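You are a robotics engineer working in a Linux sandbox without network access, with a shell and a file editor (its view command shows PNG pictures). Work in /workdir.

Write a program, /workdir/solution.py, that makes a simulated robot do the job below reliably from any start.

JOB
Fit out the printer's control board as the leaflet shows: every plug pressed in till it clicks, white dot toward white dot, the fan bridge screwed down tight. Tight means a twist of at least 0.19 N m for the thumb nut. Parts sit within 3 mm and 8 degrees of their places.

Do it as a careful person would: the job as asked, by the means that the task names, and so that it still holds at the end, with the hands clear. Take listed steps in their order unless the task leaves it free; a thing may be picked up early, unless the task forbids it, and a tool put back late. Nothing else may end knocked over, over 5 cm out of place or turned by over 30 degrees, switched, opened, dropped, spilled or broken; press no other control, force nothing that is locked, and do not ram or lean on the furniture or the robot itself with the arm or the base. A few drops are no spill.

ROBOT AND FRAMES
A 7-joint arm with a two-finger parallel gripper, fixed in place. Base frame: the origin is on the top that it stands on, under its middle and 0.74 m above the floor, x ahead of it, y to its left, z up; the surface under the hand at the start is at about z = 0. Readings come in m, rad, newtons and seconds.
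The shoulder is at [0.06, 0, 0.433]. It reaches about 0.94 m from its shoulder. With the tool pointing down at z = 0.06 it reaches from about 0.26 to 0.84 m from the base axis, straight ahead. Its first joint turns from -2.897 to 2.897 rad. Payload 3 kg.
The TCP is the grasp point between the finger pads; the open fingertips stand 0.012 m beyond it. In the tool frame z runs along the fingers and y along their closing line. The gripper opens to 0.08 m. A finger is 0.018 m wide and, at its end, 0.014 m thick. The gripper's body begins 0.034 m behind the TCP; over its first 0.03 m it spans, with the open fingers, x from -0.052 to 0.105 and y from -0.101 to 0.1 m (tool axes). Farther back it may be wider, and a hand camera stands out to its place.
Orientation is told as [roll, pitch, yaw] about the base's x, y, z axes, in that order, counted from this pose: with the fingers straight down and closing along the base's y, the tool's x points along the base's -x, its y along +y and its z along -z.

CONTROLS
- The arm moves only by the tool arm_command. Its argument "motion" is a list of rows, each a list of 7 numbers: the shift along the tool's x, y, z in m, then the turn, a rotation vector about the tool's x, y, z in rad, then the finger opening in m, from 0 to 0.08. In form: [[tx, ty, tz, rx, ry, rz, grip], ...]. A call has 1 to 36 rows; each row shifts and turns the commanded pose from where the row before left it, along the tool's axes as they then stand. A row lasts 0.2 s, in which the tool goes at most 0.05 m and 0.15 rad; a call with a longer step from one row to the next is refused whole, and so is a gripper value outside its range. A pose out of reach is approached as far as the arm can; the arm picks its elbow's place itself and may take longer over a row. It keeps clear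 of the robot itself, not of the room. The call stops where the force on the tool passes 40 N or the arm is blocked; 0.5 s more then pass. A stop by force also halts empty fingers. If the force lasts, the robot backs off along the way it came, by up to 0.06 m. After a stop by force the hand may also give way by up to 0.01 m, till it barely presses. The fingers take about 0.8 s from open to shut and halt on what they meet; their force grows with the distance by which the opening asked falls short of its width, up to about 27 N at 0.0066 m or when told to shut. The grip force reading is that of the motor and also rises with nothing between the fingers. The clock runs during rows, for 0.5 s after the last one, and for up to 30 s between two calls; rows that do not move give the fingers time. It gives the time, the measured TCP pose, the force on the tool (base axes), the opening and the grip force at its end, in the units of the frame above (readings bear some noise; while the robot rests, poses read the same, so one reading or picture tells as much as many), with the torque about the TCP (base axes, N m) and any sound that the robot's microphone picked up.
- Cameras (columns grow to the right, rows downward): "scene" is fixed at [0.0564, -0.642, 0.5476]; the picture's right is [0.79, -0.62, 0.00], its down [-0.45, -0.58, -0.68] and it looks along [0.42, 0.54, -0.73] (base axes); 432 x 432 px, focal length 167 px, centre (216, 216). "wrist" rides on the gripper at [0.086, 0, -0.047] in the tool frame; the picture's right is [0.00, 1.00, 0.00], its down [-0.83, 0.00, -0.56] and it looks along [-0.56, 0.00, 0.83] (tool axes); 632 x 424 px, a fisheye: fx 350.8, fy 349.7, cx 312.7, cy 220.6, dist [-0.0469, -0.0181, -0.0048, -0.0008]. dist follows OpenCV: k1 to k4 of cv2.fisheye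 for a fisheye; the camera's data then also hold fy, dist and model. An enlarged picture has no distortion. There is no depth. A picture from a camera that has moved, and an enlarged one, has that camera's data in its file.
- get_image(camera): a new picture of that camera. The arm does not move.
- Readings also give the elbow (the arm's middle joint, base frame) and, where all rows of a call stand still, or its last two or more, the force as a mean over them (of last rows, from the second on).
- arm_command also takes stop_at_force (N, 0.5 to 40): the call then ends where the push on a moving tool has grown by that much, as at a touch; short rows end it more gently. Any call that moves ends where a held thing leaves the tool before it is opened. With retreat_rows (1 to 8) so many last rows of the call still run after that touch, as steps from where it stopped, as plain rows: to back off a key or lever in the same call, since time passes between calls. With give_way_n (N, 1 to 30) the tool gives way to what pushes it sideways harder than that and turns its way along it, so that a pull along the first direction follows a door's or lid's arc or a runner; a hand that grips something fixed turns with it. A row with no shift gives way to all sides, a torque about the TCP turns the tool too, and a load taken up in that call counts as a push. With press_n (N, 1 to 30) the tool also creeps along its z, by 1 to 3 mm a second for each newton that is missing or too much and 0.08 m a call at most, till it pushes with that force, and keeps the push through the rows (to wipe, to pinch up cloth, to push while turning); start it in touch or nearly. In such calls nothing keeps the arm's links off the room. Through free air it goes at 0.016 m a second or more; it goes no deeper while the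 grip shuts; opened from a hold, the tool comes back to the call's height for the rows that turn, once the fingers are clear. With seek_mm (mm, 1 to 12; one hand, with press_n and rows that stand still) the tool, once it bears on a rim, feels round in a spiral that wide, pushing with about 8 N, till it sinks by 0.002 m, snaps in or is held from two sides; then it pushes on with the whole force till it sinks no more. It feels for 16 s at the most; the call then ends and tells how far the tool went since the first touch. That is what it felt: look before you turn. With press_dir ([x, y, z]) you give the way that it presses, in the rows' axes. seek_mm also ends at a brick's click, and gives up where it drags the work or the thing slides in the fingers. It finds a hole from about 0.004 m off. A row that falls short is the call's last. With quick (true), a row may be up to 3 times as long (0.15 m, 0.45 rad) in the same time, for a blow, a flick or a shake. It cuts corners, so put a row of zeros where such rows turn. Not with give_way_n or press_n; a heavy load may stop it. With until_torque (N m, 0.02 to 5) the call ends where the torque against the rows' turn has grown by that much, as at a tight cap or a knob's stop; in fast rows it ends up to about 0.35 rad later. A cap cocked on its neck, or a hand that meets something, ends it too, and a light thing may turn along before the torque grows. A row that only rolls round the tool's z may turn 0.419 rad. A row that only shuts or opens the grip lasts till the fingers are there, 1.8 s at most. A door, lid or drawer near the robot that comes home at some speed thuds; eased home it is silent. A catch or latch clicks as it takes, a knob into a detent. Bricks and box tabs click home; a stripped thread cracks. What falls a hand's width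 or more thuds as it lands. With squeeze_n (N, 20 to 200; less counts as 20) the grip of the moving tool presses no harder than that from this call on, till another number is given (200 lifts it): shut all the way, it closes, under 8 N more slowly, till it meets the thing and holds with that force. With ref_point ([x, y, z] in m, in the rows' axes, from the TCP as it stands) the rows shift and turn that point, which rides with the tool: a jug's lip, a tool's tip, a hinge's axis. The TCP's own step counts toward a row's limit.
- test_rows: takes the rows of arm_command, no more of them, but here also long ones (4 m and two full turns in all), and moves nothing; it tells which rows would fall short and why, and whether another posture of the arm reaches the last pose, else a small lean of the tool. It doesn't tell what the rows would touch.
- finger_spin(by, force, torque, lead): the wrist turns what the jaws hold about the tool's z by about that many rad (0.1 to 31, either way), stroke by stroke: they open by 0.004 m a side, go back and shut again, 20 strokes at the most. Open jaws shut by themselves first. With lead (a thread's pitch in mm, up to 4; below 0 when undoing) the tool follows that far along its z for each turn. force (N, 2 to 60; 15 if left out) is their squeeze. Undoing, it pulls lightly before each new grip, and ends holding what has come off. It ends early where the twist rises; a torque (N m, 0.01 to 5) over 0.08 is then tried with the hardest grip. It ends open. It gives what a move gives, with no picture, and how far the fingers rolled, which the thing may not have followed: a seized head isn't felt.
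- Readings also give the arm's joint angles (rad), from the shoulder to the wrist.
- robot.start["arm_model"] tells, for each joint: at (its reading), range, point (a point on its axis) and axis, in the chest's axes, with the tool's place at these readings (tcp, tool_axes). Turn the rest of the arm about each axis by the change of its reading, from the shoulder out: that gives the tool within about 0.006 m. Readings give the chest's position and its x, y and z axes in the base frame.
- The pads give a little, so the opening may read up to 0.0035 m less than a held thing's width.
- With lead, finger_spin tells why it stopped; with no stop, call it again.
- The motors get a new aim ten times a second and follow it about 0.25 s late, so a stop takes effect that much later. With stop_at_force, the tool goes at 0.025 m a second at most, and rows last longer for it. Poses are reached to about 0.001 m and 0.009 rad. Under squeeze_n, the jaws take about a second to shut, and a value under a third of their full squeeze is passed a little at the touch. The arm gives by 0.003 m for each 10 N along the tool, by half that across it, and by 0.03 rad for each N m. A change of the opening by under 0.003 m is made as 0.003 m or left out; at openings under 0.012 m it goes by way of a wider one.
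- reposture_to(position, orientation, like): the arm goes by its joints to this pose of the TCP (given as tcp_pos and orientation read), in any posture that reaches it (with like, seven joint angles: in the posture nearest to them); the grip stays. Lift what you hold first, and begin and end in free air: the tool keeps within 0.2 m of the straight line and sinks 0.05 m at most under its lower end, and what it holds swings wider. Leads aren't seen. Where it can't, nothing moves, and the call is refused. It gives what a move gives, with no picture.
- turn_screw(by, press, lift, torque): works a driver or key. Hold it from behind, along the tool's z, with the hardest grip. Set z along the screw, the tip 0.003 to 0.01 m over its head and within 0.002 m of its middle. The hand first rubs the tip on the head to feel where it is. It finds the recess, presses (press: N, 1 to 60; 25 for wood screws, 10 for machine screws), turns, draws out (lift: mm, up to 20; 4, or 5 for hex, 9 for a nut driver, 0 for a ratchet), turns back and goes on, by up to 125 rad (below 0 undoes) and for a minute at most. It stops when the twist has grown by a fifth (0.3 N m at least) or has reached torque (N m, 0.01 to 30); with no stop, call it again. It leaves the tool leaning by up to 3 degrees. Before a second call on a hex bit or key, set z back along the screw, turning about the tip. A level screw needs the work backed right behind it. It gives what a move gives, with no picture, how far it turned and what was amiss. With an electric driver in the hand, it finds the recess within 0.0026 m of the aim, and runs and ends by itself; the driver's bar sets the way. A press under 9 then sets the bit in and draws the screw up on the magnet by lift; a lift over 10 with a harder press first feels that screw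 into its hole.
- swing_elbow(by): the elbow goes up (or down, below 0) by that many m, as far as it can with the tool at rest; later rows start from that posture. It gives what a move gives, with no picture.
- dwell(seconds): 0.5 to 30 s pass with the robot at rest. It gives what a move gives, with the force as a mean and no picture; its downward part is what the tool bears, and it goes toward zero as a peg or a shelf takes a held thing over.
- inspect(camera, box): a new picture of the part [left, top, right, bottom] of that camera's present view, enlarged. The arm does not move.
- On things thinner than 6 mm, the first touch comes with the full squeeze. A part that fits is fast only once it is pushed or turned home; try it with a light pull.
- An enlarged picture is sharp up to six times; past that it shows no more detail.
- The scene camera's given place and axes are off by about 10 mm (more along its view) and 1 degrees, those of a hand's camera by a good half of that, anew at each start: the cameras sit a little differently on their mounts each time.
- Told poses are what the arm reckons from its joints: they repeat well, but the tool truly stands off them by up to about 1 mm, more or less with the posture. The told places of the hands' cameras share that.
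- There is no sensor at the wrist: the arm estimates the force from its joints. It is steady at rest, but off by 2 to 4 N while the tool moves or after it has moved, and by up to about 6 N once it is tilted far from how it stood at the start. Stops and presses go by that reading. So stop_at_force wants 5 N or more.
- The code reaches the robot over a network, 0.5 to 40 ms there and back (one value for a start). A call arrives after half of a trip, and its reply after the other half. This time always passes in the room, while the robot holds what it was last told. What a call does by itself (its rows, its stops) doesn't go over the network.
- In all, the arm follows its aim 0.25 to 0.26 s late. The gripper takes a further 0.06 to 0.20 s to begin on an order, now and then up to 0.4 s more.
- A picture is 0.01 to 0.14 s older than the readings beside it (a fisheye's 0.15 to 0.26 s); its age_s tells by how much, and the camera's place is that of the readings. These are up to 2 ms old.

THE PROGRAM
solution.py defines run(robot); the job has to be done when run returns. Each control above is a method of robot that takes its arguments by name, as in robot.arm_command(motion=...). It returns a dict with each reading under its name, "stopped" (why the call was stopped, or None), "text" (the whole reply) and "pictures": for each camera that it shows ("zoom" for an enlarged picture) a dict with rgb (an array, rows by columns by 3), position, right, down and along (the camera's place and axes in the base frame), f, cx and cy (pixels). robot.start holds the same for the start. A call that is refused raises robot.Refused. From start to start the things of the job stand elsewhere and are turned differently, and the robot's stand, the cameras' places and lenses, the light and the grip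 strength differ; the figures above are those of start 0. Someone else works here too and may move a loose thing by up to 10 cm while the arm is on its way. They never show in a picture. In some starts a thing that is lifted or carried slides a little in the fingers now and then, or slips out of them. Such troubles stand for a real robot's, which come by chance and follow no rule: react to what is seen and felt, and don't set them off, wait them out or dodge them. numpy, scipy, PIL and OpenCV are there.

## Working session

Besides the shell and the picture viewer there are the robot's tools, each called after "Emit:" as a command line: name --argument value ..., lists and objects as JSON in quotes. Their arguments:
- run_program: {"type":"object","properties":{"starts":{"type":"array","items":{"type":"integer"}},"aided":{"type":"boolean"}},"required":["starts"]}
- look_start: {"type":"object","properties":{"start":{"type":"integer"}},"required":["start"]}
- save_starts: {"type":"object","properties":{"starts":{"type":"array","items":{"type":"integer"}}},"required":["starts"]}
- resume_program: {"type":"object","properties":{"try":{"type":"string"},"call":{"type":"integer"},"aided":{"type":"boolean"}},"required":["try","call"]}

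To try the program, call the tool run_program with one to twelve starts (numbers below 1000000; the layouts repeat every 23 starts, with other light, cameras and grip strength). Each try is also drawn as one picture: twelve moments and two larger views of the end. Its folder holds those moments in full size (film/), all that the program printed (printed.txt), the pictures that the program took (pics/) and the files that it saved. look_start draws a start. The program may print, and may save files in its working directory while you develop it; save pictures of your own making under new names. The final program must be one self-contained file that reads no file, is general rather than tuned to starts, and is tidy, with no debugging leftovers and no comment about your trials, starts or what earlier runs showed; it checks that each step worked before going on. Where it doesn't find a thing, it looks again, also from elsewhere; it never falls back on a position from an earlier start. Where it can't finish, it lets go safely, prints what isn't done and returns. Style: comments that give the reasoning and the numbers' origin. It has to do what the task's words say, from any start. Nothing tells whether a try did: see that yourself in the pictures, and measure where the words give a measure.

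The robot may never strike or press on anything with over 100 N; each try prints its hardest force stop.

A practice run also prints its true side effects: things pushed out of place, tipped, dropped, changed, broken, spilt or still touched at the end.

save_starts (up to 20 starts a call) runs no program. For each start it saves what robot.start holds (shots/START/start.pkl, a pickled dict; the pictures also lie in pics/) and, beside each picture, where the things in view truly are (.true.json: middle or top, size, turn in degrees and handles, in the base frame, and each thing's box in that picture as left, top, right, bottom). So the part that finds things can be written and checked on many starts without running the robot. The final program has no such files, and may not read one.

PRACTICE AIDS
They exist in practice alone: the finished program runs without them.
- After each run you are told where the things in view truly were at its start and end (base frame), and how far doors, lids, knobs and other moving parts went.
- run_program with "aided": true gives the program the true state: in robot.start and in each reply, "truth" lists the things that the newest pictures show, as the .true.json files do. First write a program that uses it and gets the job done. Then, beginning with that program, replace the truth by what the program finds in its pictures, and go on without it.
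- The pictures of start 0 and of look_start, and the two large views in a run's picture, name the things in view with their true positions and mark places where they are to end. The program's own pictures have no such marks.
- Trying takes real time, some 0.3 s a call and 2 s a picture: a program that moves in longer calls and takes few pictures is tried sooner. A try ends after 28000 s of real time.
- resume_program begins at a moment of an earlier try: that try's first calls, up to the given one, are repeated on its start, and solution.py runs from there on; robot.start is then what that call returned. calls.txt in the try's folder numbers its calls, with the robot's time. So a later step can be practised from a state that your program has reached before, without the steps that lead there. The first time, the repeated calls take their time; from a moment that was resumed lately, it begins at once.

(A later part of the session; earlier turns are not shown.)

View /workdir/pics/a.png

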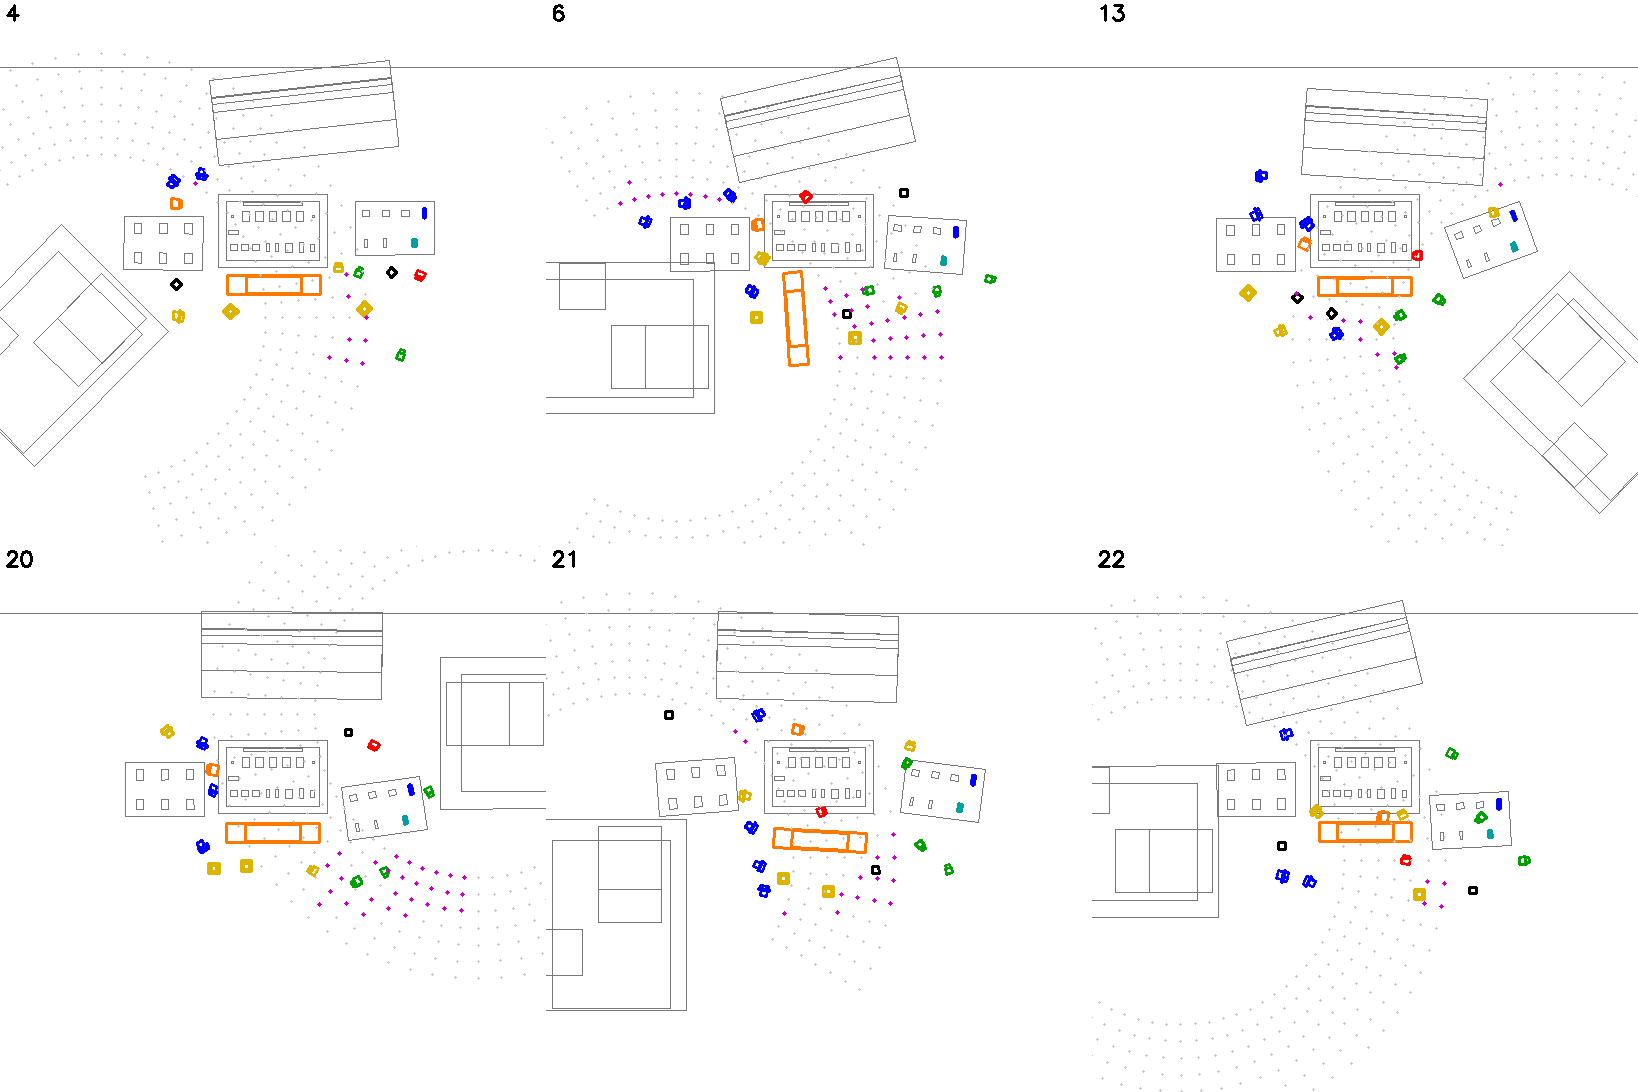

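```bash
cd /workdir; cat dev/lg.sh; cat solution.py; grep -E "held|lineup|enter|press|spin|seek|grip " runs/017_start0/log.txt | cut -c1-330 | sed 's/  */ /g' | head -70
```

```text
#!/bin/bash
# lg.sh RUN [pattern to drop]
sed -n '/ plan /,$p' /workdir/runs/$1/log.txt | grep -v '^\(t:\|tcp_pos\|orient\|contact_f\|wrist_t\|width\|finger_f\|joint\|elbow\|chest\|stopped\|    ~\)' | sed 's/the force on the tool changed.*tool got//; s/  */ /g; s/\[ /[/g' | grep -v "${2:-zzzz}" | cut -c1-${W:-230}
import sys,time,traceback; sys.path.insert(0,'/workdir/dev')
from lib import *
def run(robot):
    a=Arm.__new__(Arm); a.robot=robot; a.reading=robot.start; a.aim=a.pose; a.grip=0; a.heard=''; P0=a.pose
    def nut():
        t=robot.get_image(camera='wrist')['truth']; t=t['things'] if isinstance(t,dict) else t
        return [(x['yaw'],x['foot_top_z']) for x in t if 'nut' in x['name'] and x['centre'][2]>.03]
    print(P0[:3,3],heading(P0[:3,1]),a.joints)
    for i in range(4):
        s=a.call('finger_spin',by=31,lead=0.05,torque=0.28); r=a.reading
        print(s,step_between(P0,a.pose),a.force,r['wrist_torque'],r['fingers rolled'],r['strokes'],r['t'],a.width,a.joints[6],nut())
        if s: break
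    a.aim=a.pose; a.grip=36; a.line(P0); a.line(shifted(P0,-7*Z)); print(a.force,a.reading['wrist_torque']); a.set_grip(0); print(a.force,a.reading['wrist_torque'],a.width)
    for i in range(14):
        a.line(a.aim@pose(turn(0.008*Z))); print(i,step_between(P0,a.pose)[5].round(4),a.reading['wrist_torque'],a.heard)
        if abs(a.reading['wrist_torque'][2])>0.4: break
    a.set_grip(36); print(nut())
[37 c51] grip width=17.9 want=19.0 force=[-0.8 0. 1.6] ff=28.0
[38 c56] held red fuse [ 384.1 -542.9 17.8] up [1. 0. 0.] ratings=[1.75] change=[ 0.37 0.29 -0.03 -0.06 0.33 -0.14]
[44 c68] grip width=17.8 want=19.0 force=[-1.6 -1.1 -0.3] ff=26.6
[45 c74] held red fuse [ 386.6 -302.8 33.5] up [ 0.14 -0. 0.99] ratings=[1.64] change=[0.03 0.38 0.64 0.01 0.88 0.16]
[46 c74] lineup red fuse [ 386.6 -302.8 33.5] up [ 0.14 -0. 0.99] score=0.46 board=[-0.12 0.14 -0.27 -0.22 -0.3 -0.07] off=[ 0.29 0.56 -5.72 0.54 0.15 0.16]
[47 c76] held red fuse [ 386.4 -302.4 27.3] up [0.13 0. 0.99] ratings=[1.59] change=[ 0.29 0.11 0.06 -0.21 0.18 -0.45]
[48 c76] lineup red fuse [ 386.4 -302.4 27.3] up [0.13 0. 0.99] score=0.56 board=[-0.67 0.93 -0.49 -0.01 -0.22 0.01] off=[-0.07 0.81 0.25 0.08 0.27 -0.24]
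[49 c78] held red fuse [ 386.7 -302.5 27.3] up [0.12 0. 0.99] ratings=[1.58] change=[-0.03 -0.11 0.19 0.16 -0.27 0.31]
[50 c78] lineup red fuse [ 386.7 -302.5 27.3] up [0.12 0. 0.99] score=0.58 board=[-0.6 0.55 0.11 0.06 -0.16 0.02] off=[-0.21 0.44 0.9 -0.29 -0.17 0.23]
[51 c79] enter stopped=stopped in row 6: the force on the tool changed by as much as was asked; the commanded pose now lies on the row's line, as far along as the tool got off=[ 0.43 -0.28 3.33] force=[-3.2 -1.3 0.9] heard=
[52 c80] press stopped=None off=[ 1.93 -2.08 -4.87] force=[-8.6 2.4 26.9] heard=snap
[53 c81] held red fuse [ 390.2 -305.7 12.6] up [-0.13 -0. 0.99] ratings=[0.19] change=[ 1.91 -0.08 2.63 -0.4 -14.34 -0.04]
[62 c97] grip width=15.4 want=15.89 force=[ 0.2 -1.3 2.4] ff=27.2
[63 c102] held spacer [ 380.7 -191.3 79.6] up [-0. 0. 1.] ratings=[1.09] change=[ 0.34 -0.14 0.19 -0.14 0.13 0.95]
[64 c102] lineup spacer [ 380.7 -191.3 79.6] up [-0. 0. 1.] score=0.64 board=[-0.12 0.16 0.23 -0.04 -0.06 0.16] off=[ 0.54 0.46 -4.58 -0.17 0.01 1.3 ]
[65 c104] held spacer [ 381.3 -190.8 74.6] up [-0. 0. 1.] ratings=[1.06] change=[-0.11 0.18 0.05 0.01 0.04 0.4 ]
[66 c104] lineup spacer [ 381.3 -190.8 74.6] up [-0. 0. 1.] score=0.62 board=[-0.13 -0.17 0.68 -0.04 -0.04 0.09] off=[-0.11 -0.36 0.82 -0.19 -0.01 0.55]
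[67 c105] enter stopped=stopped in row 33: the force on the tool changed by as much as was asked; the commanded pose now lies on the row's line, as far along as the tool got off=[0.23 0.59 0.39] force=[ 0.4 -0.6 0.6] heard=snap
[76 c121] grip width=15.7 want=15.89 force=[ 1. -1.7 1. ] ff=26.9
[77 c126] held spacer [ 517.1 -326.6 80.8] up [-0. -0.01 1. ] ratings=[1.01] change=[-0.53 -0.23 0.15 0.18 0.36 0.95]
[78 c126] lineup spacer [ 517.1 -326.6 80.8] up [-0. -0.01 1. ] score=0.7 board=[-0.44 0.01 0.22 0. 0.12 0.08] off=[-0.05 0.12 -5.86 0.05 -0.24 1.01]
[79 c128] held spacer [ 517. -326.3 74.2] up [-0.01 -0. 1. ] ratings=[1.06] change=[-0.13 0.02 -0.17 -0.07 0.03 1.23]
[80 c128] lineup spacer [ 517. -326.3 74.2] up [-0.01 -0. 1. ] score=0.72 board=[-0.48 0.26 -0.74 0.05 0.13 0.04] off=[ 0.03 0.11 -0.2 -0.05 -0.29 1.46]
[81 c129] enter stopped=stopped in row 34: the force on the tool changed by as much as was asked; the commanded pose now lies on the row's line, as far along as the tool got off=[ 0.52 -0.23 1.4 ] force=[-0.1 -0.2 0.4] heard=snap
[88 c140] grip width=39.5 want=40.0 force=[-0.1 -1.2 0.2] ff=27.0
[89 c145] held fan bridge [ 449.4 -259.4 70.7] up [-0. 0. 1.] ratings=[1.72] change=[-0.16 -0.5 0.25 -0.1 0.07 -0.05]
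[90 c145] lineup fan bridge [ 449.4 -259.4 70.7] up [-0. 0. 1.] score=0.56 board=[-0.12 0.88 0.55 -0.1 0.07 0.24] off=[-0.11 1.58 -5.39 0.02 -0.02 0.22]
[91 c147] held fan bridge [ 449.2 -257.9 65.3] up [-0. 0. 1.] ratings=[1.73] change=[-0.19 0.13 0.01 -0.05 0.02 -0.02]
[92 c147] lineup fan bridge [ 449.2 -257.9 65.3] up [-0. 0. 1.] score=0.58 board=[-0.55 0.13 0.04 -0.07 -0.02 0.27] off=[-0.35 -0.62 -0.49 0. -0.09 0.23]
[93 c149] held fan bridge [ 448.6 -258.7 65.2] up [-0. 0. 1.] ratings=[1.72] change=[-0.08 0.01 -0.01 0.07 0. 0.05]
[94 c149] lineup fan bridge [ 448.6 -258.7 65.2] up [-0. 0. 1.] score=0.57 board=[-1.04 0.17 -0.12 -0.08 -0.01 0.26] off=[-0.21 0.16 -0.55 0.04 -0.12 0.27]
[95 c150] enter stopped=stopped in row 11: the force on the tool changed by as much as was asked; the commanded pose now lies on the row's line, as far along as the tool got off=[ 0.95 -0.35 0.15] force=[-0.5 -1.2 2. ] heard=snap
[104 c164] grip width=24.2 want=24.69 force=[ 0.8 -1.1 1. ] ff=26.8
[105 c169] held thumb nut [ 381.1 -190.3 70.3] up [-0.01 -0.01 1. ] ratings=[1.41] change=[-0.07 0.25 0.18 -0.86 -0.52 2.62]
[106 c169] lineup thumb nut [ 381.1 -190.3 70.3] up [-0.01 -0.01 1. ] score=0.3 board=[ 0.4 0.03 0.42 0.01 -0.03 0.02] off=[ 0.56 -0.61 -5.12 -0.26 0.82 2.55]
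[107 c171] held thumb nut [ 381.1 -191.4 65.6] up [-0.01 0.01 1. ] ratings=[1.44] change=[ 0.1 -0.94 -0.22 0.74 -0.41 2.98]
[108 c171] lineup thumb nut [ 381.1 -191.4 65.6] up [-0.01 0.01 1. ] score=0.26 board=[ 0.15 -0.54 1.17 -0.02 0.11 0.06] off=[ 0.43 0.04 0.29 0.86 -0.18 3.26]
[109 c173] held thumb nut [ 381.4 -191.4 66.5] up [0.01 0.01 1. ] ratings=[1.39] change=[ 0.28 0.35 0.09 0.18 0.34 -0.62]
[110 c173] lineup thumb nut [ 381.4 -191.4 66.5] up [0.01 0.01 1. ] score=0.23 board=[ 0.42 0.62 0.25 -0.04 0.03 0.2 ] off=[ 0.5 1.11 -1.54 0.04 -0.68 -0.4 ]
[111 c175] enter stopped=stopped in row 5: the force on the tool changed by as much as was asked; the commanded pose now lies on the row's line, as far along as the tool got off=[ 0.01 -0.79 7.43] force=[-1.3 -1.5 0.7] heard=snap
[112 c176] spin stopped=None off=[-1.99 -0.09 5.83] force=[ 0.3 -1.5 1.1] text=t: 280.1
[113 c178] spin stopped=None off=[-1.79 0.41 5.53] force=[-0.3 -2.5 0.3] text=t: 352.0
[114 c180] spin stopped=it turns too hard, or the strokes slip, at about 0.24 N m off=[-1.69 0.01 5.83] force=[-0.3 -1.5 0.1] text=t: 396.9
[121 c191] grip width=23.8 want=24.69 force=[ 0.5 -0.2 2.4] ff=27.3
[122 c196] held thumb nut [ 517.3 -326.8 70.6] up [-0. -0. 1.] ratings=[1.44] change=[ 0.01 -0.18 0.67 0.33 -0.13 0.68]
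[123 c196] lineup thumb nut [ 517.3 -326.8 70.6] up [-0. -0. 1.] score=0.24 board=[-1.09 1.29 -1.36 0.06 0.06 0.03] off=[-1.03 1.6 -7.22 0.15 0.16 0.7 ]
[124 c198] held thumb nut [ 515.6 -325.3 63. ] up [-0.01 -0. 1. ] ratings=[1.29] change=[ 0.09 -0.23 -0.13 0. -0.35 -0.07]
[125 c198] lineup thumb nut [ 515.6 -325.3 63. ] up [-0.01 -0. 1. ] score=0.24 board=[ 1.34 0.24 1.33 -0.03 -0.07 0.03] off=[ 3.01 -0.86 3.03 0.27 0.33 0.24]
[126 c200] held thumb nut [ 519. -326.2 66.8] up [-0.01 -0. 1. ] ratings=[1.32] change=[-0.56 0.24 -0.4 -0.07 -0.62 0.6 ]
[127 c200] lineup thumb nut [ 519. -326.2 66.8] up [-0.01 -0. 1. ] score=0.29 board=[-0.71 1.2 -0.94 0.05 0.03 0.04] off=[-2.37 0.94 -3.03 0.46 0.47 0.84]
[128 c202] enter stopped=stopped in row 3: the force on the tool changed by as much as was asked; the commanded pose now lies on the row's line, as far along as the tool got off=[-0.07 -0.1 8.43] force=[ 0. -1.4 1.1] heard=snap
[129 c203] spin stopped=None off=[ 1.53 -2. 5.93] force=[ 0.2 -3.5 -0.3] text=t: 482.7
[130 c205] spin stopped=None off=[ 0.33 -1.2 6.43] force=[-0.7 -0.5 0.8] text=t: 544.0
[131 c207] spin stopped=None off=[ 0.53 -1.1 6.13] force=[-1. -2.1 1.2] text=t: 610.0
[132 c209] spin stopped=the twist at the wrist rose to the torque asked for off=[ 0.43 -1.4 6.73] force=[-0.5 -1.9 1. ] text=t: 626.1
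```

```bash
cd /workdir; cut -c1-260 runs/018_start0/log.txt 2>/dev/null| sed 's/  */ /g' | head -14; cut -c1-260 runs/018_start0/printed.txt | sed 's/  */ /g' | head -14; grep -E "held|lineup|enter|press" runs/016_start0/log.txt | cut -c1-250 | sed 's/  */ /g' | sed 's/\[[^]]*\] up \[[^]]*\]//' | head -40
```

```text
[ 382.8 -191.3 72.9] 50.17805817086845 [-0.58 0.51 -0.01 2.68 -0.2 -0.04 0.31]
None [-1.2 1.2 -1.4 -0.03 0.02 -2.46] [-0.2 -2.5 -0.5] [0.37, -0.06, 0.03] 15.01 6 281.5 80.0 1.726 [(110.0, [0.053, 0.067])]
None [-1.2 1. -1.1 -0.04 0.03 -2.46] [-0.1 -2.7 1. ] [0.27, 0.18, -0.11] 12.566 5 342.6 57.8 1.712 [(112.0, [0.051, 0.065])]
the twist at the wrist rose to the torque asked for [-1.1 1.4 -0.2 -0.03 0.03 -1.25] [-0.3 -2.2 2.1] [0.2, 0.05, -0.01] 11.03 6 402.1 37.400000000000006 0.702 [(-88.0, [0.049, 0.063])]
[ 0. -0.4 1.3] [-0.04, -0.06, 0.02]
[0.9 0. 1.5] [-0.15, 0.02, 0.06] 24.2
0 -0.0029 [0.12, -0.21, 0.09] 
1 -0.008 [-0.15, 0.04, 0.15] 
2 -0.022 [-0.18, -0.14, 0.37] 
3 -0.03 [-0.3, -0.05, 0.36] 
4 -0.035 [-0.26, -0.04, 0.28] 
5 -0.041 [-0.04, -0.3, 0.29] 
6 -0.049 [-0.12, -0.29, 0.35] 
7 -0.061 [0.0, -0.09, 0.37] 
[37 c54] held blue driver  ratings=[1.27] change=[-0.12 0.99 -0.78 -0.78 -2.63 -0.72]
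[44 c71] held blue driver  ratings=[1.74] change=[ 1.66 0.51 0.36 0.41 0.79 -0.02]
[51 c88] held blue driver  ratings=[1.67] change=[-0.86 0.77 1.42 0.31 2.42 0.33]
[52 c88] lineup blue driver  score=0.69 board=[-0.2 -0.2 -0.48 -0.04 -0.08 0.06] off=[ 0.25 -0.39 -5.53 1.39 1.85 0.44]
[53 c90] held blue driver  ratings=[1.73] change=[-0.36 -0.26 -0.21 0.04 -0.72 0.2 ]
[54 c90] lineup blue driver  score=0.74 board=[-0.72 0.11 0.52 0. -0.04 0.05] off=[-0.17 -0.05 0.81 -0.58 -0.5 0.11]
[55 c91] enter stopped=stopped in row 8: the force on the tool changed by as much as was asked; the commanded pose now lies on the row's line, as far along as the tool got off=[0.48 0.2 0.87] force=[-1.8 -0.2 1.8] text=t: 103.5
[56 c92] press stopped=None off=[ 0.18 -0.1 -0.43] force=[-9.3 4.7 32. ] text=t: 106.0
[57 c93] held blue driver  ratings=[1.41] change=[ 4.05 0.71 -0.03 -1.33 11.28 -2.33]
[65 c110] held green plug  ratings=[1.65] change=[ 0.49 0.91 0.77 -0.96 -2.77 -1.05]
[72 c127] held green plug  ratings=[1.63] change=[-0.78 0.52 0.04 0.53 -0.27 0.14]
[73 c127] lineup green plug  score=0.61 board=[-0.92 0.24 -0.02 -0.01 -0.05 0.01] off=[ 0.35 -0.06 -5.9 -0.49 0.48 0.22]
[74 c129] held green plug  ratings=[1.6] change=[ 0.3 -0.12 0.16 0.17 -0.01 0.26]
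[75 c129] lineup green plug  score=0.67 board=[ 0.08 -0.29 -0.85 -0. -0.06 -0.01] off=[ 0.79 -0.05 0.12 -0.08 -0.02 0.18]
[76 c131] held green plug  ratings=[1.6] change=[-0.13 0.31 -0.11 -0.16 0.15 -0.18]
[77 c131] lineup green plug  score=0.67 board=[-1. 0.27 0.22 0.04 -0.03 0. ] off=[-0.81 0.89 1.17 0.1 0.08 0.02]
[78 c133] enter stopped=stopped in row 7: the force on the tool changed by as much as was asked; the commanded pose now lies on the row's line, as far along as the tool got off=[ 0.78 -0.76 5.23] force=[ 2.1 -2.4 0. ] text=t: 154.2
[79 c134] press stopped=None off=[ 0.48 -0.96 0.73] force=[-4.3 1.7 30.3] text=t: 156.7
[80 c135] held green plug  ratings=[1.28] change=[ 3.28 -0.34 -1.36 0.86 0.94 0.06]
[88 c152] held red fuse  ratings=[1.66] change=[-0.35 -0.14 0.04 -0.01 -0.07 0.05]
[95 c170] held red fuse  ratings=[1.59] change=[ 0.41 0.87 0.69 -0.09 1.31 0.21]
[96 c170] lineup red fuse  score=0.44 board=[-0.28 -0.5 -2.01 -0.19 -0.23 -0.06] off=[ 0.32 -0.01 -6.38 0.84 0.41 0.01]
[97 c172] held red fuse  ratings=[1.38] change=[-0.27 -0.28 0.21 -0.81 -2.46 -1.34]
[98 c172] lineup red fuse  score=0.0 board=[0. 0. 0. 0. 0. 0.] off=[ 0.55 -0.15 1.95 -1.73 -1.36 -1.5 ]
[99 c174] held red fuse  ratings=[1.56] change=[ 0.09 0.25 0.13 0.14 -0.26 0.34]
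[100 c174] lineup red fuse  score=0.59 board=[-0.62 0.3 0.53 -0.06 -0.24 -0.07] off=[-0.07 0.48 0.6 -0.32 -0.45 0.34]
[101 c175] enter stopped=stopped in row 5: the force on the tool changed by as much as was asked; the commanded pose now lies on the row's line, as far along as the tool got off=[-0.24 -0.44 4.69] force=[-2.3 -0.6 0.9] text=t: 199.3
[102 c176] held red fuse  ratings=[1.61] change=[ 0.03 -0.17 -0.22 0.26 0.87 0.25]
[110 c193] held relay  ratings=[1.69] change=[0.53 0.84 0.31 0.96 0.66 1.33]
[117 c210] held relay  ratings=[1.66] change=[-0.08 0.47 0.19 0.55 0.01 0.34]
[118 c210] lineup relay  score=0.62 board=[-0.45 0.48 0.03 0.01 -0.05 0.01] off=[ 0.08 0.9 -5.93 -0.65 0.42 0.25]
[119 c212] held relay  ratings=[1.64] change=[-0.91 0.24 0.44 0.03 -0.88 0.25]
[120 c212] lineup relay  score=0.51 board=[-0.74 0.19 0.22 -0.02 -0.05 -0.04] off=[ 0.13 -1.41 -0.21 -0.92 -0.5 0.46]
[121 c214] held relay  ratings=[1.68] change=[ 0.16 -0.13 -0.12 0.01 -0.17 -0.1 ]
[122 c214] lineup relay  score=0.53 board=[-0.53 0.46 0.11 0.05 -0. -0.06] off=[-0.15 -0.13 -0.44 0.07 -0.08 -0.16]
[123 c215] enter stopped=stopped in row 7: the force on the tool changed by as much as was asked; the commanded pose now lies on the row's line, as far along as the tool got off=[ 0.18 -0.05 1.33] force=[-1. -2.5 -0.2] text=t: 248.9
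[124 c216] press stopped=None off=[ 0.18 -0.65 -0.77] force=[-9. 1.8 28.5] text=t: 251.4
[125 c217] held relay  ratings=[1.58] change=[ 0.23 0.3 -1.24 0.11 0.1 -0.02]
[133 c234] held firmware stick  ratings=[1.56] change=[ 0.58 -0.21 0.01 0.57 0.78 -0.28]
[134 c234] lineup firmware stick  score=0.61 board=[-0.38 0.19 -0.47 -0.14 -0. 0.03] off=[ 0.55 0.84 -6.4 0.83 -0.26 -0.29]
```

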